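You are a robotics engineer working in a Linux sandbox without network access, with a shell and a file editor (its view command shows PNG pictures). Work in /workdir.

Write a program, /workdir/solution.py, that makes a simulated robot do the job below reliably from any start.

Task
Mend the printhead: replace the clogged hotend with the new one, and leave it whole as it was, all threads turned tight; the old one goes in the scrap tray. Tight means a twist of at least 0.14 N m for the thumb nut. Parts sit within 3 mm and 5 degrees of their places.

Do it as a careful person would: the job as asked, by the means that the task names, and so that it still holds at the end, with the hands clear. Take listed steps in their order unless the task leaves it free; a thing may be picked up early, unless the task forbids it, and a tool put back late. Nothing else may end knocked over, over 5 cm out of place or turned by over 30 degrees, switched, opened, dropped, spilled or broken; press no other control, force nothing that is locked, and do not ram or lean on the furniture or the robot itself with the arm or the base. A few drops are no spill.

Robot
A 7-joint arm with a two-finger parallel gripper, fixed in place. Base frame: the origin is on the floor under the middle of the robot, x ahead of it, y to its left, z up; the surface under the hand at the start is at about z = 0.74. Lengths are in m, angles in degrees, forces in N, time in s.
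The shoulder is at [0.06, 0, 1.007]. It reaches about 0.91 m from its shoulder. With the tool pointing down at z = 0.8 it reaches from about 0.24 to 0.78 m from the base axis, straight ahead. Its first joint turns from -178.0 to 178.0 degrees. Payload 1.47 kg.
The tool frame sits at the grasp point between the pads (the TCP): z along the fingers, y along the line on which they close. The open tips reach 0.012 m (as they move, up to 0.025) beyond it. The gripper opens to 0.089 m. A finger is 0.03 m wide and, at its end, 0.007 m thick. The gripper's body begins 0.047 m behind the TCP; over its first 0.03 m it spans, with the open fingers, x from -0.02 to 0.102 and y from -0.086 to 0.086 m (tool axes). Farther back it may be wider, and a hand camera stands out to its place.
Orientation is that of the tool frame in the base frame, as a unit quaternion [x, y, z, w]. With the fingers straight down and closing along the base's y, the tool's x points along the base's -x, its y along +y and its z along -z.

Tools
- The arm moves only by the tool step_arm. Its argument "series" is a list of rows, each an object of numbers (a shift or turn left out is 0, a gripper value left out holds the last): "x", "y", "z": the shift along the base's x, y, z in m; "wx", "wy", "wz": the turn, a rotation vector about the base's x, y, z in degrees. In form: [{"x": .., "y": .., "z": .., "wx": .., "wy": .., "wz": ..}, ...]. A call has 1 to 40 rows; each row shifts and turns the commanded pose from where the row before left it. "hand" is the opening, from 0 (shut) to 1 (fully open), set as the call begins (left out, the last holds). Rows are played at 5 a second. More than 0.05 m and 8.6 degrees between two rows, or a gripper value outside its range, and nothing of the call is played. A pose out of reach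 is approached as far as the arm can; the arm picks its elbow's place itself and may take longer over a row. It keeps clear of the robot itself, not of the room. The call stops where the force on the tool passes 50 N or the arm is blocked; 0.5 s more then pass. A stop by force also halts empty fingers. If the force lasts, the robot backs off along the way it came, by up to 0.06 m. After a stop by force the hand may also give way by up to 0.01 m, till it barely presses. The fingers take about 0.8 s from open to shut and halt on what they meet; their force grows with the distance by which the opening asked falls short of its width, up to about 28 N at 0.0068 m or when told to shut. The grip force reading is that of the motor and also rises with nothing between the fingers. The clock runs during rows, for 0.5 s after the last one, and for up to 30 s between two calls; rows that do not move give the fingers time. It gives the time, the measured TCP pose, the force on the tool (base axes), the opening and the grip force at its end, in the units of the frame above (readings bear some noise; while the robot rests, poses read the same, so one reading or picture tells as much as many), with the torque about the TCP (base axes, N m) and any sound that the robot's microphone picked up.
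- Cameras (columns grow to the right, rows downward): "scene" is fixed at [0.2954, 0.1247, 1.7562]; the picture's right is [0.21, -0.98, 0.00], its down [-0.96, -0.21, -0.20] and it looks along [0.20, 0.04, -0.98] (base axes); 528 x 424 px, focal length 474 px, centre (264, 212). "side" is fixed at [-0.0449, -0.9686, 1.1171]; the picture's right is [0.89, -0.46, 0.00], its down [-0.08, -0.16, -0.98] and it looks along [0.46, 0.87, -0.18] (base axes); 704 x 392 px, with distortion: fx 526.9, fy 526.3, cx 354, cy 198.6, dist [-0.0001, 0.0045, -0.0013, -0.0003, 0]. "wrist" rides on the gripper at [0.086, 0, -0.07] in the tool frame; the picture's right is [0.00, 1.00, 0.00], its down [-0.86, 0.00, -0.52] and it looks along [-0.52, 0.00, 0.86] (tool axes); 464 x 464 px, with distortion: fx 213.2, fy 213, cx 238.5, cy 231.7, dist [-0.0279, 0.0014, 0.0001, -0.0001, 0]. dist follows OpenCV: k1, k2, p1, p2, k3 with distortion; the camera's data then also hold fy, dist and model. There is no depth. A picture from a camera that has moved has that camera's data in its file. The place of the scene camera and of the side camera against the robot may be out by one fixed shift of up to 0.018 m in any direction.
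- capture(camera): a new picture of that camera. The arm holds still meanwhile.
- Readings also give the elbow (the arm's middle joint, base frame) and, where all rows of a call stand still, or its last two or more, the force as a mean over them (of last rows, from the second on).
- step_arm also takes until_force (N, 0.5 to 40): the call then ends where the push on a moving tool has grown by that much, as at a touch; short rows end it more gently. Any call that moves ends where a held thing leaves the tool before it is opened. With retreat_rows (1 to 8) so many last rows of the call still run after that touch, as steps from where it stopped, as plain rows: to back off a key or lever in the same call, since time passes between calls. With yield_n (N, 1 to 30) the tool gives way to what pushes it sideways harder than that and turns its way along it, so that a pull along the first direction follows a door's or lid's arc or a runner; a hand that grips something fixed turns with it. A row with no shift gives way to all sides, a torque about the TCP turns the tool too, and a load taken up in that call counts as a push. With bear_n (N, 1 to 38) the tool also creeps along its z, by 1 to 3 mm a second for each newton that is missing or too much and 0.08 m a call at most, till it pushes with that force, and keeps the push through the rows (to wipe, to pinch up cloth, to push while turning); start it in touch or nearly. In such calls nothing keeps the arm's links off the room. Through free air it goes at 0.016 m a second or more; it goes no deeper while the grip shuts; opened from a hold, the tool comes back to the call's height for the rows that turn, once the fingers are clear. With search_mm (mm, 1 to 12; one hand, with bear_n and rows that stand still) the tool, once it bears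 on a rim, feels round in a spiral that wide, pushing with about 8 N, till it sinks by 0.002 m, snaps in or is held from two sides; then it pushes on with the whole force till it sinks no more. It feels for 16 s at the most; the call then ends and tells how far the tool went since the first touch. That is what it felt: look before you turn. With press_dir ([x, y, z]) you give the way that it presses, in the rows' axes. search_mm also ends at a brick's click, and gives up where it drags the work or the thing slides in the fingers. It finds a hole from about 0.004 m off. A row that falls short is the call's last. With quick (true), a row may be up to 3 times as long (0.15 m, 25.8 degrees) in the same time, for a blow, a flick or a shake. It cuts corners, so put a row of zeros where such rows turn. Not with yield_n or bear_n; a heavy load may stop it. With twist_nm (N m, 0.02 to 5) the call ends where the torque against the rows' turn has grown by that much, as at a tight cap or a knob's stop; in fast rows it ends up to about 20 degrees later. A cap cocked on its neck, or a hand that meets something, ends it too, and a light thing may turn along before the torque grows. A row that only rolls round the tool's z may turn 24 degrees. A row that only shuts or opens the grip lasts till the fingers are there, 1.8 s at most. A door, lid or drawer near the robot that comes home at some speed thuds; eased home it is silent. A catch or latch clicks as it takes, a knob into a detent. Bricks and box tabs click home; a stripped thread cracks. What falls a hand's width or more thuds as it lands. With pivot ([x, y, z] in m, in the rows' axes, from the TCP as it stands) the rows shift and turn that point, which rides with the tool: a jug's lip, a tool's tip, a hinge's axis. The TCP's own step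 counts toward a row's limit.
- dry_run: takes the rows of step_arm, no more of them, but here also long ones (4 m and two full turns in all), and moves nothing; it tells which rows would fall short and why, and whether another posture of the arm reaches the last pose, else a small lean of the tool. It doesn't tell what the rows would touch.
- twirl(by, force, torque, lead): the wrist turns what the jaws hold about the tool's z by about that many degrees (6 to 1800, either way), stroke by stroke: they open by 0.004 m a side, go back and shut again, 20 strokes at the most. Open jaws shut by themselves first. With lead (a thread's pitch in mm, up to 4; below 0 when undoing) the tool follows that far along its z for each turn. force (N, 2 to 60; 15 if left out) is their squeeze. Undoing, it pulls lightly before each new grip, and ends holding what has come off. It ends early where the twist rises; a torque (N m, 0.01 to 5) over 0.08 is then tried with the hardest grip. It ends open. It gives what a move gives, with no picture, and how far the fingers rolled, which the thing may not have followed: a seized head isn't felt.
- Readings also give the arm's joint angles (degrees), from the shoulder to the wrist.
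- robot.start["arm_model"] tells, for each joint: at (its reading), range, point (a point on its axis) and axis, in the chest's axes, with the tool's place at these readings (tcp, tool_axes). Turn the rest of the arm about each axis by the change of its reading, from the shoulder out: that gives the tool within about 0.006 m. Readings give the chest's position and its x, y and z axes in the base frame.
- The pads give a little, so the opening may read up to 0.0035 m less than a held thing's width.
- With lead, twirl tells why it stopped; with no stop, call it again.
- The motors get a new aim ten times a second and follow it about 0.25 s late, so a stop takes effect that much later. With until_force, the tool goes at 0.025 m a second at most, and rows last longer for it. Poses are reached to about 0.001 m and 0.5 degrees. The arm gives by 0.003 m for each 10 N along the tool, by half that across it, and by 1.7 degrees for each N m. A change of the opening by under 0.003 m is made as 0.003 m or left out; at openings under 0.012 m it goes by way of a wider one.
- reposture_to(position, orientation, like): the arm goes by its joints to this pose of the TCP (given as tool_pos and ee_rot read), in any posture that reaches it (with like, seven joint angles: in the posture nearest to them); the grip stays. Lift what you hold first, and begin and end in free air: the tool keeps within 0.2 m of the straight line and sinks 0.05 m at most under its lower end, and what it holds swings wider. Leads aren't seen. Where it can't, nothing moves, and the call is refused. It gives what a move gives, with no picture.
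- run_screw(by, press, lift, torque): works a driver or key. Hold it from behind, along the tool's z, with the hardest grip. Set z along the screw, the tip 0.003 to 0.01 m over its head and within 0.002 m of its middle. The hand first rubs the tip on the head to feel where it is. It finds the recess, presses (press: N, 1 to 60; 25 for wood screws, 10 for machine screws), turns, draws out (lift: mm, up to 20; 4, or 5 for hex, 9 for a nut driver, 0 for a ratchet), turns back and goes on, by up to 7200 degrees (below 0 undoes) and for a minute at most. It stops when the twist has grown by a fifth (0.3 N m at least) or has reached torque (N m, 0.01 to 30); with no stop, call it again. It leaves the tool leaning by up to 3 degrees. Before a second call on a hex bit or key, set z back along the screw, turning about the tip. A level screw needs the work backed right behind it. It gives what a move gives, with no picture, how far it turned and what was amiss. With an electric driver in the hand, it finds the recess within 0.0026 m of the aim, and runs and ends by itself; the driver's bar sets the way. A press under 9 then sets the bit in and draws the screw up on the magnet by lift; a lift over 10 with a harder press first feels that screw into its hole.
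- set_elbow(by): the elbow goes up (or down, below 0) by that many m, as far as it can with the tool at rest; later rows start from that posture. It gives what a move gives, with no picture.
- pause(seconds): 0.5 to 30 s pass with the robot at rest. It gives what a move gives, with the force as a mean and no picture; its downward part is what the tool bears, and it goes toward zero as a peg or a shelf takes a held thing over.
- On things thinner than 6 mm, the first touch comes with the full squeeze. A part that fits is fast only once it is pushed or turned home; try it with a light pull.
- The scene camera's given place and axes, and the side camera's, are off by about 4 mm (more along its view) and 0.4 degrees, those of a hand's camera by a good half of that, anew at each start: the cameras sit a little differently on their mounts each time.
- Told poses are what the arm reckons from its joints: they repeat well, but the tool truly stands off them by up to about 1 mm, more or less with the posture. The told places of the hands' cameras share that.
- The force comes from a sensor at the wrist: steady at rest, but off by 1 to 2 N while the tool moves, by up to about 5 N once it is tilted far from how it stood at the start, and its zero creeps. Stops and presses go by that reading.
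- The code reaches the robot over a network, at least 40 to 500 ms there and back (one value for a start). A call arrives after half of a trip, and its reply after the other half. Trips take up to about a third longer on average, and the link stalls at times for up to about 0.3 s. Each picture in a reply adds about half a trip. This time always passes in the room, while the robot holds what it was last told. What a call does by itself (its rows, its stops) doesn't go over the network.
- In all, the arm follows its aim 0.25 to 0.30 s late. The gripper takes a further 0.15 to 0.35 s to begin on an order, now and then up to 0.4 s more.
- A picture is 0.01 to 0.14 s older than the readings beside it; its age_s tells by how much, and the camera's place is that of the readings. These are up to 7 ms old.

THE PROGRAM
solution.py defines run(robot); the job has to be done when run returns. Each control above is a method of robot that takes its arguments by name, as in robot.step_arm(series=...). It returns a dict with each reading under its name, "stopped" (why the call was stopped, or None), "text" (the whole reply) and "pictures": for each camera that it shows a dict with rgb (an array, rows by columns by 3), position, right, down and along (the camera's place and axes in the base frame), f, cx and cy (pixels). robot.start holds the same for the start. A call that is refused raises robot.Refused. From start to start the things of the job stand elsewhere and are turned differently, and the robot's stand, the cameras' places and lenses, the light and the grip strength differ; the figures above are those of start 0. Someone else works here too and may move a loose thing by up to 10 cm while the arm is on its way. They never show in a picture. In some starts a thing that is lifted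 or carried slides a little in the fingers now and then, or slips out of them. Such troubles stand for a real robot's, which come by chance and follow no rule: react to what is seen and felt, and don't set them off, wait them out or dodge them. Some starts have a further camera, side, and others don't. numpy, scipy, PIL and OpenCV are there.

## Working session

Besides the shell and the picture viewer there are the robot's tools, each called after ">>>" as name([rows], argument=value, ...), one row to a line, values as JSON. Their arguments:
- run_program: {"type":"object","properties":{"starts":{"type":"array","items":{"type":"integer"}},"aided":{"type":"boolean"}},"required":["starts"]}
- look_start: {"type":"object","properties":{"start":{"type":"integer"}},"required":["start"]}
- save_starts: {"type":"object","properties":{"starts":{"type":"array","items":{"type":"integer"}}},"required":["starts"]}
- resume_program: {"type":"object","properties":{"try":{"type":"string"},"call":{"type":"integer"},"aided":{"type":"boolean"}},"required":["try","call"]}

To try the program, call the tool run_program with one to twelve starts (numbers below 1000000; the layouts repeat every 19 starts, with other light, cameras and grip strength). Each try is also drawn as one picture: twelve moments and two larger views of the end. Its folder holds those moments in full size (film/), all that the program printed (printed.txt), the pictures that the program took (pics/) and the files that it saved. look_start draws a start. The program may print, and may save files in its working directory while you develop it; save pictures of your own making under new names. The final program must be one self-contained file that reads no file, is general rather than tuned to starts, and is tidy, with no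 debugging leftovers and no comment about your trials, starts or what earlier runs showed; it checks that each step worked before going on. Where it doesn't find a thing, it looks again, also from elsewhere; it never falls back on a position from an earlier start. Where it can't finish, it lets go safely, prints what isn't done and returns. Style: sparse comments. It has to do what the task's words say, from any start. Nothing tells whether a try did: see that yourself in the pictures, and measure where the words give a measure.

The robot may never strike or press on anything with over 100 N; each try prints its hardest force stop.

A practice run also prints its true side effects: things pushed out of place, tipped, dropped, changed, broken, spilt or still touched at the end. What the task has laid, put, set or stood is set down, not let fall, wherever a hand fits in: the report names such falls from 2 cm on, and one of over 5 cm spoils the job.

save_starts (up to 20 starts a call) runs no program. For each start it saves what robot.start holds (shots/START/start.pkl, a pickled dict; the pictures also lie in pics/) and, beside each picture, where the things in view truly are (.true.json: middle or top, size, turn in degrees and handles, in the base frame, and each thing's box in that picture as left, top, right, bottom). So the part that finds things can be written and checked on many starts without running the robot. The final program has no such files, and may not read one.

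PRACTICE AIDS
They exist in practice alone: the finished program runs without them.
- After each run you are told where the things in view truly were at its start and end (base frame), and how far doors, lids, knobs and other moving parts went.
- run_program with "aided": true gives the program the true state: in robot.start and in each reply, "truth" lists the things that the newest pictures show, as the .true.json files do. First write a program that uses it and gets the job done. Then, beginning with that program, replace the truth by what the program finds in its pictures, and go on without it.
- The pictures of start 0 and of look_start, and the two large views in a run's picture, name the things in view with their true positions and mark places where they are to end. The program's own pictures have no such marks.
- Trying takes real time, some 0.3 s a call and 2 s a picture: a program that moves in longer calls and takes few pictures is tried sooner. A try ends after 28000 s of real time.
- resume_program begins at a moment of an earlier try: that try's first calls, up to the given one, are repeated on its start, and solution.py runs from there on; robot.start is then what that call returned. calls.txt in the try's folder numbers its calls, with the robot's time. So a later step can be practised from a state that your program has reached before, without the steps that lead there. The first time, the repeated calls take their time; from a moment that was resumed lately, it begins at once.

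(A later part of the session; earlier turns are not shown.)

```bash
cd /workdir/dev && sed -n 420,770p p3_job.py; cat shim.py inject.py build.py lg.sh lq.sh
```

```text
    def places(self, part):
        return [self.head @ part.home @ turn for turn in part.alike]

    def seat_for(self, part, grip, held):
        """The pose in which a part held so goes onto its seat, or None if it needs another grip."""
        if not grip.fits or abs(held[2, 2]) < 0.9999 or (part is self.nut and abs(held[0, 3]) > 3 * MM):
            return None
        for goal in sorted(self.places(part), key=lambda T: abs(self.arm.twist(T @ inverse(held)))):
            tool = raised(goal, 2.5 * MM) @ inverse(held)
            if tool[2, 2] < 0 and self.usable(tool, grip.width + 6 * MM, part):
                return goal

    def plan_grasp(self, part, fitting):
        """The best way to take the part as it lies: (grip, hold, tool pose, way in, opening, sideways shift)."""
        choices = [(cost + abs(self.arm.twist(tool)) / 60 + self.whim(), grip, tool, down)
                   for grip in part.grips for cost, tool, down in grip.choices(part.pose)]
        choices = [(cost + 1.5 * abs(skew), skew, *rest) for cost, *rest in choices for skew in SKEWS]
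        best, plan, things, itself = np.inf, None, self.things(part), [(part.model, part.pose)]
        for cost, skew, grip, square, down in sorted(choices, key=first):
            if cost >= best:
                break
            held, tool, hand = inverse(square) @ part.pose, grip.skewed(square, skew), hand_model(grip.width + 2 * MM)
            if hand.lowest(tool) < self.table + 0.8 * MM or not self.arm.reaches(tool):
                continue
            onward = min([cost for cost, _ in set_downs(part, held, grip.width)], default=np.inf) + 6 * fitting
            if cost + (0 if fitting and grip.fits and onward < 7 else onward) >= best:
                continue
            if not self.usable(tool, grip.width, part):
                continue
            if part is not self.nut and clearance([(hand, square)], itself) < 0:
                continue
            cost += 0 if fitting and self.seat_for(part, grip, held) is not None else onward
            for spare, shift in ((14, 0), (9, 0), (12, 3), (12, -3), (6, 0)):
                opening = min(grip.width + spare * MM, FULL_OPENING)
                way = [(hand_model(opening), pose(-down * s) @ tool @ pose((0, shift * MM, 0))) for s in (0, 0.02, 0.04)]
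                free = clearance(way, things + itself if skew else things) / MM
                total = cost + (14 - spare) / 4 + abs(shift) / 3 + (0 if part.seated else max(0, 4 - free))
                if free > 0.2 and total < best:
                    best, plan = total, (grip, held, tool, down, opening, shift * MM)
        if plan is None:
            raise Mishap(f'there is no room to grip the {part.name}')
        log('  plan', part.name, round(best, 2), 'w', plan[0].width, np.round(plan[1][:3, 3] * 1e3, 1), 'twist', round(self.arm.twist(plan[2])), 'lean', np.round(np.degrees(np.arcsin(plan[2][2, :2]))), plan[4:]) #DBG
        return plan

    def grasp(self, part, fitting):
        arm = self.arm
        grip, held, tool, down, opening, shift = self.plan_grasp(part, fitting)
        stance = inverse(part.pose) @ tool
        arm.set_opening(FULL_OPENING)
        self.travel(pose(-down * HOVER) @ tool)
        picture = arm.picture()
        if part.seated:
            self.recheck_head(picture)
        else:
            T, borne = fit_pose([picture], part.model, part.pose, (1.5, 1.5, 0), (0, 0, 1.5), self.things(part))
            log('  hover', np.round((T - part.pose)[:3, 3] * 1e3, 2), round(angle(T, part.pose), 2), round(borne, 2)) #DBG
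            if borne < 0.45 - 0.05 * self.setbacks or gap(T, part.pose) > 4 * MM:
                raise Mishap(f'the {part.name} is no longer where it was')
            part.pose = T
        arm.set_opening(opening)
        tool = part.pose @ stance
        target = tool @ pose((0, shift, 0))
        top = carry(part.pose, part.model.corners())[:, 2].max()
        above = pose(-down * (top + 4 * MM - hand_model(opening).lowest(target))) @ target
        self.go(above, step=0.01)
        arm.settle(above)
        if arm.move(target, step=0.003, turn=False, until_force=3) and gap(arm.tool, target) > 2 * MM:
            raise Mishap(f'a finger met something at the {part.name}')
        arm.set_opening(0)
        part.seated = False
        if abs(arm.width - grip.width) > 3 * MM:
            raise Mishap(f'the grip on the {part.name} failed')
        error = carry(inverse(arm.tool), tool[:3, 3])
        self.holding, self.held, self.grip_width = part, pose(error * (1, 0, 1)) @ held, arm.width
        return grip

    def unscrew(self):
        arm, nut = self.arm, self.holding
        self.holding = None
        for _ in range(6):
            if 'come off' in arm.twirl(by=-1800, force=30, lead=-1.0):
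                arm.set_opening(0)
                self.holding = nut
                return self.check_hold()
        raise Mishap('the thumb nut does not come off')

    def pick_up(self, part, fitting=False):
        """Gives the grip that was used."""
        home = self.head @ part.home
        threaded = part is self.nut and gap(part.pose, home) < part.entry
        if threaded:
            part.pose = raised(home, (part.pose - home)[2, 3])
        grip = self.grasp(part, fitting)
        if threaded:
            self.unscrew()
        self.go(raised(self.arm.tool, part.entry + 0.01), step=0.004, turn=False)
        self.recheck_hold(self.arm.picture())
        return grip

    def recheck_hold(self, picture):
        """Follow a part that has slid down in the fingers."""
        model, tool = self.holding.model, self.arm.tool
        fits = [fit_pose([picture], model, raised(tool @ self.held, -slid), (0.7, 0.5, 3), (0, 0, 0), axes=tool[:3, :3])
                for slid in (0, 0.005, 0.01, 0.015)]
        T, borne = max(fits, key=lambda f: f[1] - 5 * gap(f[0], tool @ self.held))
        slid = (inverse(tool) @ T - self.held)[2, 3]
        log('  hold', self.holding.name, np.round((inverse(tool) @ T - self.held)[:3, 3] * 1e3, 2), round(borne, 2)) #DBG
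        true_hold(self) #DBG
        if borne > 0.5 and abs(slid) > 2 * MM:
            self.held = pose((0, 0, slid)) @ self.held

    # ---- setting down

    def release(self):
        arm, part = self.arm, self.holding
        part.pose = arm.tool @ self.held
        spare = next((s for s in (14 * MM, 9 * MM) if self.room(arm.tool, self.grip_width + s, floor=-0.01) > 0), 6 * MM)
        self.holding = None
        arm.set_opening(self.grip_width + spare)
        self.go(raised(arm.tool, 0.04), step=0.008, turn=False)

    def plan_release(self, spots):
        """The best tool pose for setting the held part down on one of the (cost, point)."""
        arm, part = self.arm, self.holding
        options = [(cost + extra + abs(twist) / 45 + self.whim(), arm.upright(point, twist) @ DOWN @ tool)
                   for cost, tool in set_downs(part, self.held, self.grip_width)
                   for extra, point in spots for twist in range(-135, 136, 15)]
        for _, tool in sorted(options, key=first):
            roomy = self.usable(raised(tool, 1.5 * MM), self.grip_width + 10 * MM, part)
            if roomy and clearance(self.carried(raised(tool, 0.006)), self.things()) > 0.004:
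                log('  release', round(_, 1), np.round(tool[:3, 3] * 1e3, 1), 'twist', round(arm.twist(tool)), 'lean', round(np.degrees(np.arcsin(tool[2, 0]))), 'tilt', round(tilt_of(tool @ self.held))) #DBG
                return tool
        raise Mishap(f'there is no room to set the {part.name} down')

    def set_down(self, tool):
        arm = self.arm
        level = self.holding.model.lowest(tool @ self.held)
        self.travel(raised(tool, 0.018))
        touched = arm.feel(0.028, 2.5)
        self.check_hold()
        self.recheck_hold(arm.picture())
        if not touched or self.holding.model.lowest(arm.tool @ self.held) > level + 0.007:
            raise Mishap(f'there is no level ground for the {self.holding.name}')
        self.release()

    def parking(self, part):
        """(cost, point) for spots of plain, free table in front of the printhead; best first."""
        picture = self.look_at(carry(self.head, (0, -0.16, 0)), 0.22, behind=0.08)
        points = carry(self.head, grid(np.arange(-0.3, 0.3, 0.003), np.arange(-0.36, -0.03, 0.003), 0)[:, :, 0])
        pixels, seen = picture.in_sight(points, self.carried(self.arm.tool))
        view = cv2.GaussianBlur(np.log(sample(picture.rgb, pixels) + 12), (0, 0), 1)
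        busy = cv2.morphologyEx(view, cv2.MORPH_GRADIENT, np.ones((3, 3))).max(2) > 0.15
        plain = 0.003 * cv2.distanceTransform(np.pad(seen & ~busy, 1).astype(np.uint8), cv2.DIST_L2, 5)[1:-1, 1:-1]
        radius = np.linalg.norm(part.model.corners()[:, :2], axis=1).max()
        spots = []
        for point, margin in zip(points[::5, ::5].reshape(-1, 3), plain[::5, ::5].ravel() - radius):
            if margin > 0 and np.hypot(*point[:2]) > 0.34:
                free = clearance([(part.model, pose(point + 0.01 * Z, yaw_of(self.head)))], self.things(part))
                distance = np.linalg.norm(point - self.head[:3, 3])
                spots.append((50 * (distance + 3 * max(0, 0.045 - free) + 2 * max(0, 0.02 - margin)), point))
        if not spots:
            raise Mishap('there is no free spot on the table')
        return sorted(spots, key=first)[:20]

    def park(self, spots=None):
        self.set_down(self.plan_release(spots or self.parking(self.holding)))

    # ---- the steps; each tells whether it is done

    def take_off(self, part):
        spots = self.parking(part)
        if not part.seated:
            self.locate(part)
        self.pick_up(part)
        self.park(spots)
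        return True

    def in_tray(self, part):
        corners = carry(inverse(self.tray.pose) @ part.pose, part.model.corners())
        return np.all(np.abs(corners) < (0.063, 0.048, 0.03))

    def scrap(self, part):
        if self.setbacks:
            self.locate(self.tray)
        if not part.seated:
            self.locate(part)
            if self.in_tray(part):
                return True
        self.pick_up(part)
        self.travel(raised(self.plan_release([(0, carry(self.tray.pose, 0.004 * Z))]), 0.06))
        T, borne = fit_pose([self.arm.picture()], TRAY, self.tray.pose, (4, 4, 0), (0, 0, 3), self.carried(self.arm.tool))
        log('  tray', np.round((T - self.tray.pose)[:3, 3] * 1e3, 1), borne) #DBG
        if borne < 0.45 or gap(T, self.tray.pose) > 0.008:
            self.locate(self.tray)
        self.set_down(self.plan_release([(0, carry(self.tray.pose, 0.004 * Z))]))
        part.pose, borne = fit_pose([self.arm.picture()], part.model, part.pose, (3, 3, 2), (4, 4, 4), self.things(part))
        log('  check', part.name, np.round(part.pose[:3, 3] * 1e3, 1), round(borne, 2)) #DBG
        return borne > 0.5 and self.in_tray(part)

    def sits(self, part):
        log('  sits', min((round(angle(part.pose, T), 1), np.round((inverse(self.head) @ part.pose - part.home)[:3, 3] * 1e3, 1).tolist()) for T in self.places(part))) #DBG
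        return any(gap(part.pose, T) < 2.2 * MM and angle(part.pose, T) < 6 for T in self.places(part))

    def height(self):
        """How far the held part is above its place."""
        log('  height', round((self.arm.tool @ self.held - self.head @ self.holding.home)[2, 3] * 1e3, 2), np.round((self.arm.tool @ self.held - self.head @ self.holding.home)[:2, 3] * 1e3, 2)) #DBG
        self.check_hold()
        return (self.arm.tool @ self.held - self.head @ self.holding.home)[2, 3]

    def insert(self, goal):
        """Lower the held part onto its seat, feeling for the way in if it rests on a rim."""
        arm, part = self.arm, self.holding
        place = inverse(self.head) @ goal
        self.travel(raised(goal, part.entry + 0.017) @ inverse(self.held))
        picture = arm.picture()
        self.recheck_hold(picture)
        self.recheck_head(picture)
        above = raised(self.head @ place, part.entry + 0.006) @ inverse(self.held)
        self.go(above, step=0.004)
        arm.settle(above)
        arm.feel(part.entry + 0.01, 3, 0.0015)
        for search in (3, 5):
            if self.height() > part.rest:
                self.recheck_hold(arm.picture())
            if self.height() > part.rest:
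                arm.play(STILL * 3, bear_n=6, search_mm=search)
        if self.height() > part.rest + MM:
            raise Mishap(f'the {part.name} does not go in')

    def screw_down(self, torque):
        """Tells whether the nut stood that torque, and stood it again with the fingertips well clear of the bar."""
        arm = self.arm
        if 'torque asked' not in arm.twirl(by=1800, force=20, lead=1.0, torque=torque):
            return False
        height = (self.head @ self.nut.home)[2, 3] - 3.5 * MM + tip_reach(self.grip_width)
        self.go(raised(arm.tool, height - arm.tool[2, 3]), step=0.002, turn=False)
        return 'torque asked' in arm.twirl(by=90, force=20, lead=1.0, torque=torque - 0.02)

    def tighten(self):
        arm, nut = self.arm, self.holding
        self.holding, nut.pose = None, arm.tool @ self.held
        tight = any(map(self.screw_down, (0.24, 0.24, 0.24, 0.24, 0.22, 0.2)))
        self.go(raised(arm.tool, 0.04), step=0.008, turn=False)
        nut.pose, borne = fit_pose([arm.picture()], NUT, self.head @ nut.home, (0.7, 0.7, 3), (0, 0, 0), self.things(nut))
        log('  check nut', tight, round(borne, 2)) #DBG
        return tight and self.sits(nut)

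    def press(self):
        arm = self.arm
        for force in (24, 32):
            arm.play(STILL * 8, bear_n=force)
            if 'snap' in arm.text:
                break
        home = 'snap' in arm.text or self.height() < -1.5 * MM
        self.go(raised(arm.tool, 0.006), step=0.003, turn=False)
        return home

    def put_on(self, part):
        self.locate(part)
        if part in (self.new, self.bar) and self.sits(part):
            part.seated = True
            return True
        upright = part.tilt(part.pose) < 0.5
        if part is self.cover and upright:
            self.find_notch()
        grip = self.pick_up(part, fitting=upright)
        goal = self.seat_for(part, grip, self.held) if upright else None
        if goal is None:
            self.park()
            return False
        self.insert(goal)
        if part is self.nut:
            part.seated = True
            return self.tighten() or not self.take_off(part)
        home = part is not self.cover or self.press()
        self.release()
        picture = self.arm.picture()
        part.pose, borne = fit_pose([picture], part.model, goal, (2, 2, 2), (3, 3, 3), self.things(part))
        log('  check', part.name, round(borne, 2)) #DBG
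        part.seated = home and borne > 0.5 and self.sits(part)
        return part.seated

    # ---- when a step fails

    def back_off(self):
        arm = self.arm
        arm.play(STILL * 2)
        if not self.holding:
            arm.set_opening(arm.width + 0.008)
        clear = self.holding.entry + 0.01 if self.holding else 0.04
        if self.room(arm.tool, arm.width, load=self.carried(arm.tool)) < 0.015:
            self.go(raised(arm.tool, clear), step=0.006, turn=False)

    def attempt(self, step, *part):
        self.setbacks, self.letdowns, unsettled = 0, [], False
        for _ in range(TRIES):
            try:
                if unsettled:
                    self.back_off()
                unsettled = False
                if self.holding:
                    self.park()
                log('STEP', step.__name__, [p.name for p in part]) #DBG
                if step(*part):
                    return
            except (Mishap, self.robot.Refused) as mishap:
                print(f'Trying again: {mishap}.')
                self.setbacks, unsettled = self.setbacks + 1, True
                self.letdowns += [p.pose for p in part if p.pose is not None]
        raise Trouble('too many tries failed')

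    def let_go(self):
        """Leave nothing in the hand, and the hand clear."""
        arm = self.arm
        with contextlib.suppress(Trouble, self.robot.Refused):
            if self.holding:
                self.park()
        with contextlib.suppress(Trouble, self.robot.Refused):
            if self.holding:
                arm.feel(arm.tool[2, 3] - self.table, 2.5)
                self.release()
            arm.move(raised(arm.tool, max(0.01, self.table + 0.2 - arm.tool[2, 3])), step=0.02, turn=False)

    def run(self):
        steps = [('find the printhead', self.find_head),
                 ('find the new hotend', self.locate, self.new),
                 ('find the scrap tray', self.locate, self.tray),
                 ('take off the cover', self.take_off, self.cover),
                 ('unscrew the thumb nut', self.take_off, self.nut),
                 ('take off the clamp bar', self.take_off, self.bar),
                 ('put the clogged hotend in the tray', self.scrap, self.old),
                 ('seat the new hotend', self.put_on, self.new),
                 ('put on the clamp bar', self.put_on, self.bar),
                 ('tighten the thumb nut', self.put_on, self.nut),
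                 ('press on the cover', self.put_on, self.cover)]
        try:
            while steps:
                self.attempt(*steps[0][1:])
                steps.pop(0)
            print('The printhead is mended.')
        except Trouble as trouble:
            print(f'Stopped, as {trouble}. Not done: {"; ".join(step[0] for step in steps)}.')
        self.let_go()


def run(robot):
    Job(robot).run()


import pickle as _pickle
_LOG = dict(calls=0, truth=[], events=[])
_F = open('log.txt', 'w')
_print = print
def log(*a): _print(*a, file=_F, flush=True)
def print(*a): _print(*a); log('PRINT', *a)
def remember(arm, reply, camera=None):
    if 'arm_model' not in reply: _LOG['calls'] += 1
    if 'truth' in reply: _LOG['truth'] = reply['truth']
    if camera:
        log('    picture', camera, _LOG['calls'])
        _LOG['events'].append(dict(call=_LOG['calls'], tool=arm.tool, width=arm.width, mount=arm.mount, truth=_LOG['truth']))
        _pickle.dump(_LOG['events'], open('events.pkl', 'wb'))
def true_pose(part):
    name = {'cover': 'head cover'}.get(part.name, part.name)
    for t in _LOG['truth']:
        if t['name'] == name and 'centre' in t: return t
def true_hold(job):
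    part = job.holding; t = true_pose(part)
    _LOG['events'][-1].update(part=part.name, held=job.held)
    _pickle.dump(_LOG['events'], open('events.pkl', 'wb'))
    if t:
        c = carry(job.arm.tool @ job.held, (0.0112, 0, 0) if part.model is HOTEND else (0, 0, 0))
        log('    TRUE hold', np.round((t['centre'] - c) @ job.arm.tool[:3, :3] * 1e3, 1), 'tilt', t['tilt'], 'dyaw', round(wrap(t['yaw'] - yaw_of(job.arm.tool @ job.held))))

def true_loc(job, part, T, guess, merit):
    t = true_pose(part)
    _LOG['events'][-1].update(locate=part.name, found=T, guess=guess, table=job.table, white=job.white, head=job.head, leaflet=job.leaflet,
                              poses={p.name: p.pose for p in job.parts if p is not job.holding})
    _pickle.dump(_LOG['events'], open('events.pkl', 'wb'))
    if T is None: log('    LOC none', t and (t['centre'], t['yaw'], t['tilt']))
    else:
        c = carry(T, (0.0112, 0, 0) if part.model is HOTEND else (0, 0, 0.011) if part.model is TRAY else (0, 0, 0))
        log('    LOC', part.name, round(merit, 2), np.round(c * 1e3, 1), round(yaw_of(T)), round(tilt_of(T)), 'TRUE', t and (np.round((t['centre'] - c) * 1e3, 1), t['yaw'], t['tilt']))

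# ---- fault injection (dev only)
_pick_up = Job.pick_up
def _inject(self, part, fitting=False):
    grip = _pick_up(self, part, fitting)
    if not hasattr(self, '_rng'):
        self._rng = np.random.default_rng(int(self.robot.start['pictures']['scene']['rgb'][::7, ::7].sum()))
        self._count = {}
    rng, arm = self._rng, self.arm
    n = self._count[part.name] = self._count.get(part.name, 0) + 1
    done = self._count.get('done' + part.name)
    back = self.new.seated or part is self.new or part is self.old
    if done or not back or rng.uniform() > INJECT.get(part.name, 0):
        if back: self._count['done' + part.name] = 1
        return grip
    self._count['done' + part.name] = 1
    mode = rng.choice(['drop', 'plate'], p=[1 - PLATE, PLATE]) if part is not self.cover else 'drop'
    if mode == 'plate':
        u, v = rng.uniform(-110, 60), rng.choice([-1, 1]) * rng.uniform(54, 60)
        point = carry(self.head, (u * MM, v * MM, 0.05))
        tool = pose(point, yaw_of(self.head) + rng.choice([0, 180])) @ DOWN
        tool = min((pose(point, yaw_of(self.head) + y) @ DOWN for y in (90, 270)), key=lambda T: abs(arm.twist(T)))
        tool = raised(tool, 0.018)
        self.travel(tool)
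    else:
        u, v = rng.uniform(-130, 130), rng.uniform(-170, 60)
        point = carry(self.head, (u * MM, v * MM, 0.16))
        self.travel(arm.upright(point, 0))
        lean, roll = rng.uniform(40, 95), rng.uniform(-1, 1) * (90 if part is self.cover else 40)
        tool = arm.upright(point, 0) @ spin(Y, lean) @ spin(Z, roll)
        while self.room(raised(tool, -0.01), 0.089, load=self.carried(raised(tool, -0.01))) > 0.015 and tool[2, 3] > self.table + 0.07:
            tool = raised(tool, -0.01)
        a = arm.upright(point, 0); b = a @ spin(Y, lean)
        rows = lambda A, B: [dict(zip(('wx', 'wy', 'wz'), map(float, turn_between(A, B) / 14)))] * 14
        arm.play(rows(a, b) + rows(b, b @ spin(Z, roll)))
        arm.move(raised(arm.tool, tool[2, 3] - arm.tool[2, 3]), turn=False)
    log('INJECT', part.name, mode, round(u), round(v))
    self.holding, part.pose = None, arm.tool @ self.held
    arm.set_opening(min(arm.width + 0.03, 0.089) if mode == 'drop' else arm.width + 0.012)
    arm.move(raised(arm.tool, self.table + 0.2 - arm.tool[2, 3]), turn=False)
    if mode == 'drop':
        t = arm.tool.copy(); arm.play(rows(t, arm.upright(t[:3, 3], 0)))
    raise Mishap(f'INJECTED {part.name}')
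Job.pick_up = _inject
import sys,re
src=''.join(open(f'/workdir/dev/{n}.py').read() for n in ('p1_vision','p2_arm','p3_job'))
if len(sys.argv)>1 and sys.argv[1]=='final':
    src=''.join(l for l in src.splitlines(True) if '#DBG' not in l)
else:
    src+=open('/workdir/dev/shim.py').read()
    if len(sys.argv)>1: src+='\n'+sys.argv[1]+'\n'+open('/workdir/dev/inject.py').read()
open('/workdir/solution.py','w').write(src)
compile(src,'s','exec')
#!/bin/bash
# lg.sh RUN [all]
d=$(ls -d /workdir/runs/$1 /workdir/runs/$1_* /workdir/runs/*_start$1 2>/dev/null | tail -1); f=$d/log.txt; [ -f $f ] || f=$d/printed.txt
if [ "$2" = all ]; then cat $f; else grep -v "^    play" $f | grep -v "^       .* j \[[-0-9, ]*\]  $"; fi | sed 's/np.float[0-9]*(\([-0-9.e]*\))/\1/g; s/array//g; s/  */ /g; s/\(\.[0-9][0-9][0-9]\)[0-9]*/\1/g; s/\.0,/,/g; s/: the force on the tool changed by as much.*/ TOUCH/; s/; the commanded pose.*//' | cut -c1-220 | awk '/^ picture/{p=$2 $3; next}{ if(p!=""){print "@" p $0; p=""} else print}'
#!/bin/bash
# lq.sh RUN FROM_REGEX N
./lg.sh $1 | awk -v r="$2" '$0~r{f=1} f' | grep -vE "^(@[a-z0-9]*)? (way|seen|head|hold|locate)|TRUE hold" | sed -E 's/ yaw [-0-9.]* lean ([0-9.]*) F \[[^]]*\]/ lean \1/; s/ j \[[^]]*\]//; s/\(\(//; s/\)\)/)/' | cut -c1-150 | head -${3:-50}
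```

```bash
cd /workdir/dev && cat p1_vision.py
```

```text
"""Mend the printhead: take off cover, nut and bar, swap the hotend, and put it all back."""
import contextlib
import itertools

import cv2
import numpy as np
from scipy.ndimage import maximum_filter
from scipy.spatial.transform import Rotation

MM = 0.001
X, Y, Z = np.eye(3)
CHANCE = np.random.default_rng(0)


class Trouble(Exception):
    """The job cannot go on."""


class Mishap(Trouble):
    """A step failed in a way that a fresh look and another try may mend."""


# ---------------------------------------------------------------- geometry

def first(entry):
    return entry[0]


def unit(vector):
    return vector / np.linalg.norm(vector)


def spin(axis, degrees):
    T = np.eye(4)
    T[:3, :3] = cv2.Rodrigues(np.radians(degrees) * np.asarray(axis, float))[0]
    return T


def pose(p=(0, 0, 0), yaw=0.0):
    T = spin(Z, yaw)
    T[:3, 3] = p
    return T


DOWN = spin(Y, 180)
FACES = [pose(), DOWN, spin(X, 90), spin(X, -90), spin(Y, 90), spin(Y, -90)]
QUARTER_TURNS = np.array([pose(yaw=yaw) @ face for face in FACES for yaw in (0, 90, 180, 270)])


def raised(T, by):
    return pose((0, 0, by)) @ T


def nudged(T, step):
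    """T shifted by step[:3] and turned about its own origin by step[3:] (radians), in outer axes."""
    N = T.copy()
    N[:3, :3] = cv2.Rodrigues(np.asarray(step[3:6], float))[0] @ T[:3, :3]
    N[:3, 3] += step[:3]
    return N


def inverse(T):
    return np.linalg.inv(T)


def carry(T, points):
    return np.asarray(points, float) @ T[:3, :3].T + T[:3, 3]


def yaw_of(T):
    return np.degrees(np.arctan2(T[1, 0], T[0, 0]))


def tilt_of(T):
    return np.degrees(np.arccos(np.clip(T[2, 2], -1, 1)))


def wrap(degrees):
    return (degrees + 180) % 360 - 180


def turn_between(A, B):
    return np.degrees(Rotation.from_matrix(B[:3, :3] @ A[:3, :3].T).as_rotvec())


def angle(A, B):
    return np.linalg.norm(turn_between(A, B))


def gap(A, B):
    return np.linalg.norm(A[:3, 3] - B[:3, 3])


def across(a, b):
    """The distance between two points as seen from above."""
    return np.hypot(*(a - b)[:2])


def rectangle(x0, x1, y0, y1):
    return np.array([[x0, y0], [x1, y0], [x1, y1], [x0, y1]], float)


def circle(x, y, r, n=16):
    a = np.arange(n) * 2 * np.pi / n
    return np.stack([x + r * np.cos(a), y + r * np.sin(a)], 1)


def grid(xs, ys, zs):
    return np.stack(np.meshgrid(xs, ys, zs, indexing='ij'), -1).astype(float)


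def hidden(eye, points, things, grow):
    """Which points lie behind a box of the things, the boxes grown by that much."""
    hit = np.zeros(len(points), bool)
    for model, T in things:
        back = inverse(T)
        start = carry(back, points).T[:, None].astype(np.float32)
        ray = carry(back, eye)[:, None, None].astype(np.float32) - start
        ray[np.abs(ray) < 1e-9] = 1e-9
        low, high = (model.boxes + [[-grow], [grow]]).transpose(1, 2, 0)[..., None].astype(np.float32)
        a, b = (low - start) / ray, (high - start) / ray
        near, far = np.minimum(a, b).max(0), np.maximum(a, b).min(0)
        hit |= ((near < far) & (far > 0) & (near < 1)).any(0)
    return hit


def clearance(moving, fixed):
    """A lower bound of the distance between two lists of (model, pose), by separating axes."""
    def solids(things):
        return (np.concatenate([carry(T, m.boxes.mean(1)) for m, T in things]),
                np.concatenate([np.tile(T[:3, :3].T, (len(m.boxes), 1, 1)) for m, T in things]),
                np.concatenate([m.boxes[:, 1] - m.boxes[:, 0] for m, _ in things]) / 2)

    a, b = solids(moving), solids(fixed)
    i, j = np.indices((len(a[0]), len(b[0]))).reshape(2, -1)
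    crossed = np.cross(a[1][i][:, :, None], b[1][j][:, None]).reshape(-1, 9, 3)
    axes = np.concatenate([a[1][i], b[1][j], crossed], 1)
    size = np.linalg.norm(axes, axis=2)
    apart = np.abs(axes @ (a[0][i] - b[0][j])[:, :, None])
    for (_, frames, halves), k in ((a, i), (b, j)):
        apart -= np.abs(axes @ frames[k].transpose(0, 2, 1)) @ halves[k][:, :, None]
    return np.where(size > 0.01, apart[..., 0] / np.maximum(size, 0.01), -1).max(1).min()


# ---------------------------------------------------------------- models (mm)

class Model:
    """Boxes that a thing fills, and points on its edges with the tone seen inside each.

    `blob` is what a search looks for first: a tone, the place of a patch of it and the patch's size."""

    def __init__(self, *boxes, blob=None):
        self.boxes = MM * np.array(boxes, float).reshape(-1, 3, 2).transpose(0, 2, 1)
        self.blob = blob
        self.point, self.along, self.out, self.face_a, self.face_b = (np.zeros((0, 3)) for _ in range(5))
        self.tone = np.zeros(0, 'U6')
        self.crease, self.fine = np.zeros(0, bool), np.zeros(0, bool)

    def edge(self, a, b, out, face_a, face_b, tone, crease=False, fine=False, inset=1.0, step=2.0):
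        a, b = np.asarray(a, float), np.asarray(b, float)
        length = np.linalg.norm(b - a)
        along = (b - a) / length
        n = max(1, int(round((length - 2 * inset) / step)))
        s = inset + (np.arange(n) + 0.5) * (length - 2 * inset) / n
        self.point = np.concatenate([self.point, MM * (a + s[:, None] * along)])
        each = dict(along=along, out=out, face_a=face_a, face_b=face_b, tone=tone, crease=crease, fine=fine)
        for name, value in each.items():
            setattr(self, name, np.concatenate([getattr(self, name), [value] * n]))

    @staticmethod
    def sides(outline):
        for a, b in zip(outline, np.roll(outline, -1, 0)):
            yield a, b, np.array([b[1] - a[1], a[0] - b[0], 0]) / np.linalg.norm(b - a)

    def mark(self, outline, z, tone, face=np.eye(4), **options):
        for a, b, out in self.sides(outline):
            self.edge(*carry(face, [[*a, z], [*b, z], out, Z, Z]), tone, **options)

    def prism(self, outline, z0, z1, tone, **options):
        sides = list(self.sides(outline))
        for (a, b, out), (_, _, following) in zip(sides, sides[1:] + sides[:1]):
            self.edge([*a, z1], [*b, z1], out + Z, out, Z, tone, **options)
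            self.edge([*a, z0], [*b, z0], out - Z, out, -Z, tone, **options)
            if z1 - z0 > 2 * options.get('inset', 1) + 3:
                self.edge([*b, z0], [*b, z1], out + following, out, following, tone, **options)

    def corners(self):
        pick = np.array(list(itertools.product((0, 1), repeat=3)))
        return self.boxes[:, pick, [0, 1, 2]].reshape(-1, 3)

    def interior(self):
        """Points just inside the main outline."""
        return (self.point - 2 * MM * self.out)[(self.tone == self.tone[0]) & ~self.fine]

    def kinds(self):
        """A number for each of the quarter turns, the same for those in which the thing looks alike."""
        turned = self.point @ QUARTER_TURNS[:, :3, :3].transpose(0, 2, 1) / MM
        looks = np.hstack([turned.mean(1), turned.std(1)]).round().astype(int)
        return np.unique(looks, axis=0, return_inverse=True)[1].ravel()

    def lowest(self, T):
        return carry(T, self.corners())[:, 2].min()


def head_model():
    """Origin on the table under the hotend's seat; x to the nozzle, y to the threaded stud."""
    lugs = [(*sorted((i * x0, i * x1)), *sorted((j * y0, j * y1)), 30, 36)
            for x0, x1, y0, y1 in ((13.5, 16.2, 5.6, 10.4), (7.6, 13.3, 11.5, 15.3), (14.3, 20.1, 33.1, 37.1))
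            for i in (-1, 1) for j in (-1, 1)]
    m = Model((-124, 76, -62.5, 62.5, 0, 4), (-84, 36, -42, 42, 4, 30), (-96, 48, -30, 30, 4, 30),
              (-90, 42, -36, 36, 4, 30), (-101, -74, -47, 47, 4, 12), (26, 53, -47, 47, 4, 12),
              (-120, -96, -7, 7, 8, 23), (-91, -49, -13, 29, 30, 40),
              (-4.5, 4.5, 21.5, 30.5, 30, 46), (-3, 3, 23, 29, 46, 62),
              (-4.5, 4.5, -30.5, -21.5, 30, 46), (-3, 3, -29, -23, 46, 58), *lugs,
              blob=('dark', (-70, 8, 40), 10))
    m.prism(rectangle(-124, 76, -62.5, 62.5), 0.8, 4, 'dark', inset=9, step=5)
    body = np.array([[-84, -42], [36, -42], [48, -30], [48, 30], [36, 42], [-84, 42], [-96, 30], [-96, -30]], float)
    for a, b, out in m.sides(body):
        m.edge([*a, 30], [*b, 30], out + Z, out, Z, 'light', inset=2, step=3)
    for x, out in ((-39.8, -X), (-34, X)):
        m.edge([x, -39, 30.8], [x, 39, 30.8], out, Z, Z, 'teal')
    m.mark(circle(-69.9, 8, 17.3, 32), 40, 'dark', inset=0, step=4)
    m.mark(circle(-69.9, 8, 5.2, 12), 41.6, 'light', inset=0, step=4)
    return m


def cover_model():
    m = Model((-23, 23, -40, 40, -21.7, 21.7), blob=('grey', (0, 0, 0), 22))
    m.prism(rectangle(-22.8, 22.8, -39.8, 39.8), -21.7, 21.6, 'any', step=3)
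    for s in (-1, 1):
        m.edge([15.8 * s, -20, 22.4], [15.8 * s, 20, 22.4], s * X, Z, Z, 'dark', step=1.5)
        for x in 6.65 * np.arange(-1.5, 2) + 1.3 * s:
            for z, cap in ((23.2, Z), (22.4, -Z)):
                m.edge([x, -20, z], [x, 20, z], s * X + cap, s * X, cap, 'light', fine=True, step=4)
        for x in 6.65 * np.arange(-2, 3):
            m.edge([x - 1, 21.8 * s, 22.4], [x + 1, 21.8 * s, 22.4], s * Y, Z, Z, 'dark', inset=0, step=0.5)
    for a, b, out in m.sides(rectangle(-23.1, 23.1, -40.1, 40.1)):
        for z, way in ((13.2, -Z), (17.1, Z)):
            m.edge([*a, z], [*b, z], way, out, out, 'teal', fine=True, inset=3, step=5)
    return m


def notch_model():
    """The gap for the nozzle in the cover's +x side."""
    m = Model((-23, 23, -40, 40, -21.7, 21.7))
    m.edge([23, -11.5, -0.5], [23, 11.5, -0.5], Z, X, X, 'any', step=1)
    for s in (-1, 1):
        m.edge([23, 11.5 * s, -0.5], [23, 11.5 * s, -18], s * Y, X, X, 'any', step=1)
    return m


def nut_model():
    m = Model((-10, 10, -4, 4, -3, 7), (-4, 4, -10, 10, -3, 7), (-7.2, 7.2, -7.2, 7.2, -3, 7), (-5.5, 5.5, -5.5, 5.5, -7, -3),
              blob=('dark', (0, 0, 2), 7))
    m.prism(circle(0, 0, 10, 24), -3, 7, 'dark', inset=0, step=1.5)
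    m.mark(circle(0, 0, 3, 12), 7, 'dark', fine=True, inset=0)
    m.mark(circle(0, 0, 6.6, 36), 7, 'brass', DOWN, inset=0)
    m.mark(circle(0, 0, 3.3, 12), 7, 'dark', DOWN, fine=True, inset=0)
    return m


def bar_model():
    m = Model((-7, 7, -34, 34, -4, 4), blob=('red', (0, 0, 2), 15))
    m.prism(rectangle(-7, 7, -34, 34), -4, 4, 'red', crease=True, inset=3, step=1.5)
    for y, face in itertools.product((-26, 26), FACES[:2]):
        m.mark(circle(0, y, 3.4, 12), 4, 'dark', face, fine=True, inset=0)
    return m


def hotend_model():
    """Origin in the middle of the heatsink; x to the nozzle."""
    m = Model((-13, 13, -11, 11, -8, 8), (17, 29, -9, 9, -6, 6), (29, 35.4, -3, 3, -3, 3),
              blob=('blue', (0, 0, 0), 9))
    m.prism(rectangle(-12.9, 12.9, -10.8, 10.8), -7.9, 7.9, 'blue', step=1.5)
    m.prism(rectangle(17.1, 28.8, -8.8, 8.8), -6, 6, 'any', crease=True, step=1.2)
    return m


def tray_model():
    m = Model((-65, 65, -50, 50, 0, 4), (-65, -59, -50, 50, 4, 22), (59, 65, -50, 50, 4, 22),
              (-65, 65, -50, -44, 4, 22), (-65, 65, 44, 50, 4, 22), blob=('red', (0, 0, 12), 35))
    m.prism(rectangle(-65, 65, -50, 50), 1, 22, 'red', inset=10, step=4)
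    return m


def tip_reach(width):
    """How far the fingertips stand beyond the TCP at this opening."""
    return MM * np.interp(width / MM, [0, 20, 30, 46, 60, 70, 89], [24.5, 25.3, 25, 23.5, 21, 18.8, 12.3])


def hand_model(width, whole=True):
    """The hand in the tool frame; if not whole, only what its own camera sees of it."""
    half, tip = width / 2 / MM, tip_reach(width) / MM
    links = ((15, 0, 7, 53, 0), (11, 0, 13, 45, 11), (19, 0, 17, 55, 40), (19, 0, 31, 70, 48), (14, 0, 46, 80, 59))
    fingers = [(-x, x, *sorted((s * (half + y0), s * (half + y1))), tip - back, tip - front)
               for x, y0, y1, back, front in links for s in (-1, 1)]
    body = [(-25, 102, -86, 86, -77, -47), (-50, 112, -90, 90, -260, -77)] if whole else [(-40, 34, -70, 70, -200, -47)]
    return Model(*fingers, *body)


HEAD, COVER, NOTCH, NUT = head_model(), cover_model(), notch_model(), nut_model()
BAR, HOTEND, TRAY = bar_model(), hotend_model(), tray_model()
TABLE = Model((-2000, 2000, -2000, 2000, -100, 0))
LEAFLET = Model((-218, 218, 0, 330, -120, 0))
for side in (-X, X):
    LEAFLET.edge(210 * side, 210 * side + 320 * Y, side, Z, Z, 'light', step=5)


# ---------------------------------------------------------------- pictures

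def tones(rgb):
    r, g, b = np.moveaxis(np.log(rgb), -1, 0)
    light = np.log(rgb.mean(-1))
    return dict(light=light, dark=-light, grey=-np.abs(r - b), red=r - g, blue=1.6 * (b - g), teal=g - r, brass=r - b)


class Picture:
    """A camera picture; `hand` lists the (model, pose) of the fingers that hide part of it."""

    def __init__(self, data, hand=(), mount=np.eye(4)):
        self.rgb = cv2.GaussianBlur(data['rgb'].astype(np.float32), (0, 0), 0.6)
        self.told = np.eye(4)
        self.told[:3] = np.column_stack([data['right'], data['down'], data['along'], data['position']])
        self.camera = self.told @ mount
        self.lens = np.array([[data['f'], 0, data['cx'] - 0.5], [0, data.get('fy', data['f']), data['cy'] - 0.5], [0, 0, 1]])
        self.dist = np.array(data.get('dist', np.zeros(5)), float)
        self.hand = hand
        self.tones = tones(self.rgb + 12)
        h, w = self.rgb.shape[:2]
        coarse = np.stack(np.meshgrid(np.arange(2, w, 4), np.arange(2, h, 4)), -1)
        free = ~hidden(self.eye, self.eye + self.rays(coarse), hand, 2 * MM)
        self.free = cv2.resize(free.reshape(coarse.shape[:2]).astype(np.float32), (w, h))

    @property
    def eye(self):
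        return self.camera[:3, 3]

    def project(self, points, camera=None):
        p = carry(inverse(self.camera if camera is None else camera), points)
        depth = np.maximum(p[..., 2], 1e-3)
        x, y = p[..., 0] / depth, p[..., 1] / depth
        r2 = np.minimum(x * x + y * y, 4)
        k1, k2, p1, p2, k3 = self.dist
        radial = 1 + r2 * (k1 + r2 * (k2 + r2 * k3))
        u = x * radial + 2 * p1 * x * y + p2 * (r2 + 2 * x * x)
        v = y * radial + p1 * (r2 + 2 * y * y) + 2 * p2 * x * y
        return np.clip(np.stack([u, v], -1) * self.lens.diagonal()[:2] + self.lens[:2, 2], -5000, 5000)

    def rays(self, pixels):
        flat = cv2.undistortPoints(np.asarray(pixels, float).reshape(-1, 1, 2), self.lens, self.dist).reshape(-1, 2)
        return np.column_stack([flat, np.ones(len(flat))]) @ self.camera[:3, :3].T

    def inside(self, pixels, margin=0):
        h, w = self.free.shape
        return np.all((pixels >= margin) & (pixels <= np.array([w, h]) - 1 - margin), -1)

    def shows(self, pixels):
        return self.inside(pixels, 1) & (sample(self.free, pixels) > 0.9)

    def in_sight(self, points, others=()):
        """The pixels of the points, and which of them nothing known hides."""
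        pixels = self.project(points)
        seen = self.shows(pixels)
        seen[seen] = ~hidden(self.eye, points[seen], others, 2 * MM)
        return pixels, seen

    def colour(self, points):
        return np.median(sample(self.rgb, self.project(points)).reshape(-1, 3), 0) + 12


def sample(image, pixels):
    flat = pixels.astype(np.float32).reshape(len(pixels), -1, 2)
    values = cv2.remap(image, flat, None, cv2.INTER_LINEAR, borderMode=cv2.BORDER_REPLICATE)
    return values.reshape(pixels.shape[:-1] + image.shape[2:])


# ---------------------------------------------------------------- fitting models to edges

def find_edges(picture, model, T, reach, others=()):
    """For each visible edge point of the model at T: where the picture shows that edge, within reach pixels."""
    points = carry(T, model.point)
    eye = carry(inverse(T), picture.eye) - model.point
    eye /= np.linalg.norm(eye, axis=1, keepdims=True)
    a, b = (eye * model.face_a).sum(1), (eye * model.face_b).sum(1)
    flat = (model.face_a == model.face_b).all(1)
    outline = (a > 0) != (b > 0)
    crease = (np.minimum(a, b) > 0.25) & model.crease
    use = np.flatnonzero((outline | crease | (flat & (a > 0.25))) & picture.inside(picture.project(points), 4))
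    lifted = points[use] + 1.5 * MM * eye[use] @ T[:3, :3].T
    use = use[~(hidden(picture.eye, lifted, [(model, T)], -0.3 * MM)
                | hidden(picture.eye, points[use], picture.hand, 0.8 * MM)
                | hidden(picture.eye, lifted, others, 0.3 * MM))]
    if len(use) == 0:
        return use, np.zeros((0, 2)), np.zeros((0, 2)), np.zeros(0), np.zeros(0)
    at = picture.project(points[use])
    along = picture.project(carry(T, model.point[use] + MM * model.along[use])) - at
    along /= np.linalg.norm(along, axis=1, keepdims=True) + 1e-9
    normal = along[:, ::-1] * [1, -1]
    out = picture.project(carry(T, model.point[use] + MM * model.out[use])) - at
    normal *= np.sign((normal * out).sum(1))[:, None]

    s = np.arange(-reach - 2, reach + 2.01, 0.5)
    line = at[:, None] + s[None, :, None] * normal[:, None]
    lines = [line + k * along[:, None] for k in (-1.3, 0, 1.3)]
    colour = sum(sample(picture.rgb, q) for q in lines) / 3
    slope = np.linalg.norm(colour[:, 5:-3] - colour[:, 3:-5], axis=2)
    logs = np.log(colour + 12)
    contrast = np.abs(logs[:, 1:-7] - logs[:, 7:-1]).max(2)
    tone = np.where(crease[use], 'any', model.tone[use])
    for name in set(tone) - {'any'}:
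        rows = tone == name
        profile = sum(sample(picture.tones[name], q[rows]) for q in lines) / 3
        contrast[rows] = profile[:, 1:-7] - profile[:, 7:-1]
    gate = np.clip((contrast - 0.03) / 0.15, 0, 1)
    s = s[4:-4]
    best = np.argmax(np.sqrt(slope) * gate * np.exp(-0.5 * (s / reach) ** 2), 1)
    rows = np.arange(len(use))
    for _ in range(3):
        best = np.clip(best, 1, len(s) - 2)
        best += np.argmax(slope[rows[:, None], best[:, None] + [-1, 0, 1]], 1) - 1
    peaked = (best > 0) & (best < len(s) - 1)
    best = np.clip(best, 1, len(s) - 2)
    left, mid, right = (slope[rows, best + k] for k in (-1, 0, 1))
    offset = s[best] + 0.5 * np.clip(0.5 * (right - left) / np.maximum(2 * mid - left - right, 1e-6), -0.5, 0.5)
    return use, at + offset[:, None] * normal, normal, offset, gate[rows, best] * peaked


def bearing(pictures, model, T, others=()):
    """For each visible edge point of the model at T: how well the pictures bear it out, from 0 to 1."""
    found = [find_edges(picture, model, T, 2, others) for picture in pictures]
    return np.concatenate([trust * np.exp(-0.5 * (offset / 0.8) ** 2) for *_, offset, trust in found])


def support(pictures, model, T, others=()):
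    borne = bearing(pictures, model, T, others)
    return borne.sum() / max(len(borne), 20)


def fit(pictures, model, state, spread, others=(), reaches=(6, 4, 3, 2, 2)):
    """Edge fit over a vector of unknowns q with the prior widths `spread`; gives state(q).

    state(q) is the model's pose and the camera's mount (None: as it is).
    One more unknown takes up how far blur swells or shrinks the outline."""
    spread = np.append(np.maximum(spread, 1e-6), 0.3)
    q = np.zeros(len(spread))

    def errors(values, found):
        T, mount = state(values)
        return np.concatenate([
            ((p.project(carry(T, model.point[use]), None if mount is None else p.told @ mount) - at) * normal).sum(1)
            + values[-1] * (model.tone[use] == model.tone[0])
            for p, (use, at, normal, _, _) in zip(pictures, found)])

    for reach in reaches:
        T, mount = state(q)
        for picture in pictures if mount is not None else ():
            picture.camera = picture.told @ mount
        found = [find_edges(picture, model, T, reach, others) for picture in pictures]
        trust = np.concatenate([f[4] for f in found])
        if trust.sum() < 8:
            break
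        error = errors(q, found)
        slopes = np.stack([errors(q + 1e-5 * d, found) - error for d in np.eye(len(q))], 1) / 1e-5
        step = np.zeros(len(q))
        for scale in (reach / 2, reach / 3, reach / 4, reach / 4):
            weighted = slopes.T * trust / (1 + ((error + slopes @ step) / scale) ** 2)
            step = -np.linalg.solve(weighted @ slopes + np.diag(spread ** -2), weighted @ error + q / spread ** 2)
        q = q + step
    return state(q)


def fit_pose(pictures, model, T, shift, turn, others=(), axes=np.eye(3), **options):
    """The model's pose near T, and its support; shift (mm) and turn (degrees) are the prior widths along the axes."""
    def state(q):
        return nudged(T, np.concatenate([axes @ q[:3], axes @ q[3:6]])), None

    fitted, _ = fit(pictures, model, state, [*MM * np.array(shift), *np.radians(turn)], others, **options)
    return fitted, support(pictures, model, fitted, others)


# ---------------------------------------------------------------- searching pictures

def glance(picture, model, poses, depth):
    """How well the tones just inside and outside the model's bold edges suit each of the poses."""
    pick = np.flatnonzero(~model.fine)
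    pick = pick[::max(1, len(pick) // 150)]
    point, out, tone = model.point[pick], model.out[pick], model.tone[pick]
    R, t = poses[:, :3, :3], poses[:, None, :3, 3]
    eye = (picture.eye - t) @ R - point
    a, b = ((eye * face[pick]).sum(2) > 0 for face in (model.face_a, model.face_b))
    facing = (a != b) | (a & (model.face_a == model.face_b).all(1)[pick])
    inner, outer = (picture.project((point + s * depth * out) @ R.transpose(0, 2, 1) + t) for s in (-1, 1))
    contrast = np.abs(np.log(sample(picture.rgb, inner) + 12) - np.log(sample(picture.rgb, outer) + 12)).max(2) - 0.1
    for name in set(tone) - {'any'}:
        own = tone == name
        contrast[:, own] = sample(picture.tones[name], inner[:, own]) - sample(picture.tones[name], outer[:, own])
    seen = facing & picture.shows(inner) & picture.shows(outer)
    return (np.clip(contrast / 0.35, -1, 1) * seen).sum(1) / (0.7 * seen.sum(1) + 0.3 * facing.sum(1) + 1)


def blobs(pictures, model, middle, radius, levels, others, count):
    """The places round the middle, at these levels, where the pictures best show the model's patch of tone."""
    tone, _, size = model.blob
    step = float(np.clip(size / 3, 3, 8))
    span = np.arange(-radius, radius, step * MM)
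    points = grid(middle[0] + span, middle[1] + span, levels)
    total = 0
    for picture in pictures:
        pixels, seen = picture.in_sight(points, others)
        weight = seen.astype(np.float32)
        image = sample(picture.tones[tone], pixels) * weight
        centre, around = (cv2.GaussianBlur(image, (0, 0), s) / (cv2.GaussianBlur(weight, (0, 0), s) + 1e-4)
                          for s in (size / step, 2 * size / step))
        total += (centre - around).reshape(weight.shape) * weight / len(pictures)
    peaks = (total == maximum_filter(total, (5, 5, 9))) & (total > 0.03)
    return points[peaks][np.argsort(-total[peaks])[:count]]


def scattered(poses, pivot, spread):
    """The poses shifted and turned about the pivot at random; spread gives the six widths."""
    steps = CHANCE.normal(size=(len(poses), 6)) * spread
    moved = poses.copy()
    moved[:, :3, :3] = Rotation.from_rotvec(steps[:, 3:]).as_matrix() @ poses[:, :3, :3]
    moved[:, :3, 3] += steps[:, :3] + (poses - moved)[:, :3, :3] @ pivot
    return moved


def find(pictures, model, centre, faces, level=None, others=(), doubt=None):
    """Poses of the model with its patch of tone near the centre, as (evidence, merit, pose), best first.

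    It lies on one of the faces, on a surface at the level if that is given; with no faces it may lean any way."""
    _, anchor, size = model.blob
    anchor = MM * np.array(anchor)
    radius = np.linalg.norm(model.point - anchor, axis=1).max()
    depth = max(2.5 * MM, radius / 35, size * MM / 6)
    free = np.array([1, 1, level is None, not faces, not faces, 1], float)
    spread = free * np.repeat([depth, 1.5 * depth / radius], 3)

    starts = [pose(centre - carry(face, anchor)) @ face for face in faces or QUARTER_TURNS]
    if level is not None:
        starts = [raised(T, level - model.lowest(T)) for T in starts]
    astray = spread[:3] if level is None else free[:3] * max(depth, size * MM / 2.5)
    poses = scattered(np.repeat(starts, 4000 // len(starts), 0), anchor, np.append(astray, 9 * free[3:]))
    for keep, width in ((12, 1), (8, 0.7), (6, 0.4), (4, 0)):
        scores = sum(glance(picture, model, poses, depth) for picture in pictures) / len(pictures)
        order = np.argsort(-scores)
        kinds = model.kinds()[np.einsum('nij,kij->nk', poses[order], QUARTER_TURNS).argmax(1)]
        best = order[np.sort(np.unique(kinds, return_index=True)[1])[:keep]]
        best = best[scores[best] > max(0.2, scores.max() - 0.15 - 0.2 * width)]
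        if len(best) == 0:
            return []
        poses = np.concatenate([poses[best], scattered(np.repeat(poses[best], 100, 0), anchor, width * spread)])
    found = []
    for T in poses[:len(best)]:
        T, _ = fit_pose(pictures, model, T, 5 * free[:3] + (0, 0, 0.5), 8 * free[3:], others)
        borne = bearing(pictures, model, T, others)
        suited = np.mean([glance(picture, model, T[None], depth) for picture in pictures])
        merit = (borne.sum() / max(len(borne), 20) + suited) / 2 - (doubt(T) if doubt else 0)
        found.append(((merit - 0.3) * len(borne), merit, T))
    return sorted(found, key=first, reverse=True)


def find_leaflet(pictures, head, white):
    """The pose of the leaning sheet behind the printhead, from the line on which it stands; or None."""
    step = 4 * MM
    points = carry(head, grid(np.arange(-0.6, 0.6, step), np.arange(0.06, 0.6, step), 0)[:, :, 0])
    paper = np.zeros(points.shape[:2], bool)
    for picture in pictures:
        pixels, seen = picture.in_sight(points, [(HEAD, head), (COVER, head @ pose((0, 0, 0.054)))])
        logs = np.log((sample(picture.rgb, pixels) + 12) / white)
        paper |= seen & (np.ptp(logs, axis=2) < 0.2) & (logs.mean(2) > -0.35)
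    _, labels, stats, _ = cv2.connectedComponentsWithStats(paper.astype(np.uint8))
    areas = stats[1:, cv2.CC_STAT_AREA] * step ** 2
    if len(areas) == 0 or areas.max() < 0.01:
        return None
    local = carry(inverse(head), points[labels == 1 + areas.argmax()])[:, :2].astype(np.float32)
    hull = cv2.approxPolyDP(cv2.convexHull(local), 1.5 * step, True)[:, 0].astype(float)
    a, b, _ = max(Model.sides(hull), key=lambda s: np.linalg.norm(s[1] - s[0]) * max(0, -s[2][1]) ** 4)
    foot = head @ pose((*(a + b) / 2, 0), np.degrees(np.arctan2(*(b - a)[::-1])))
    poses = np.array([foot @ pose((x, 0, 0)) @ spin(X, 56) for x in np.arange(-0.15, 0.15, 0.003)])
    return poses[sum(glance(picture, LEAFLET, poses, 0.008) for picture in pictures).argmax()]
```

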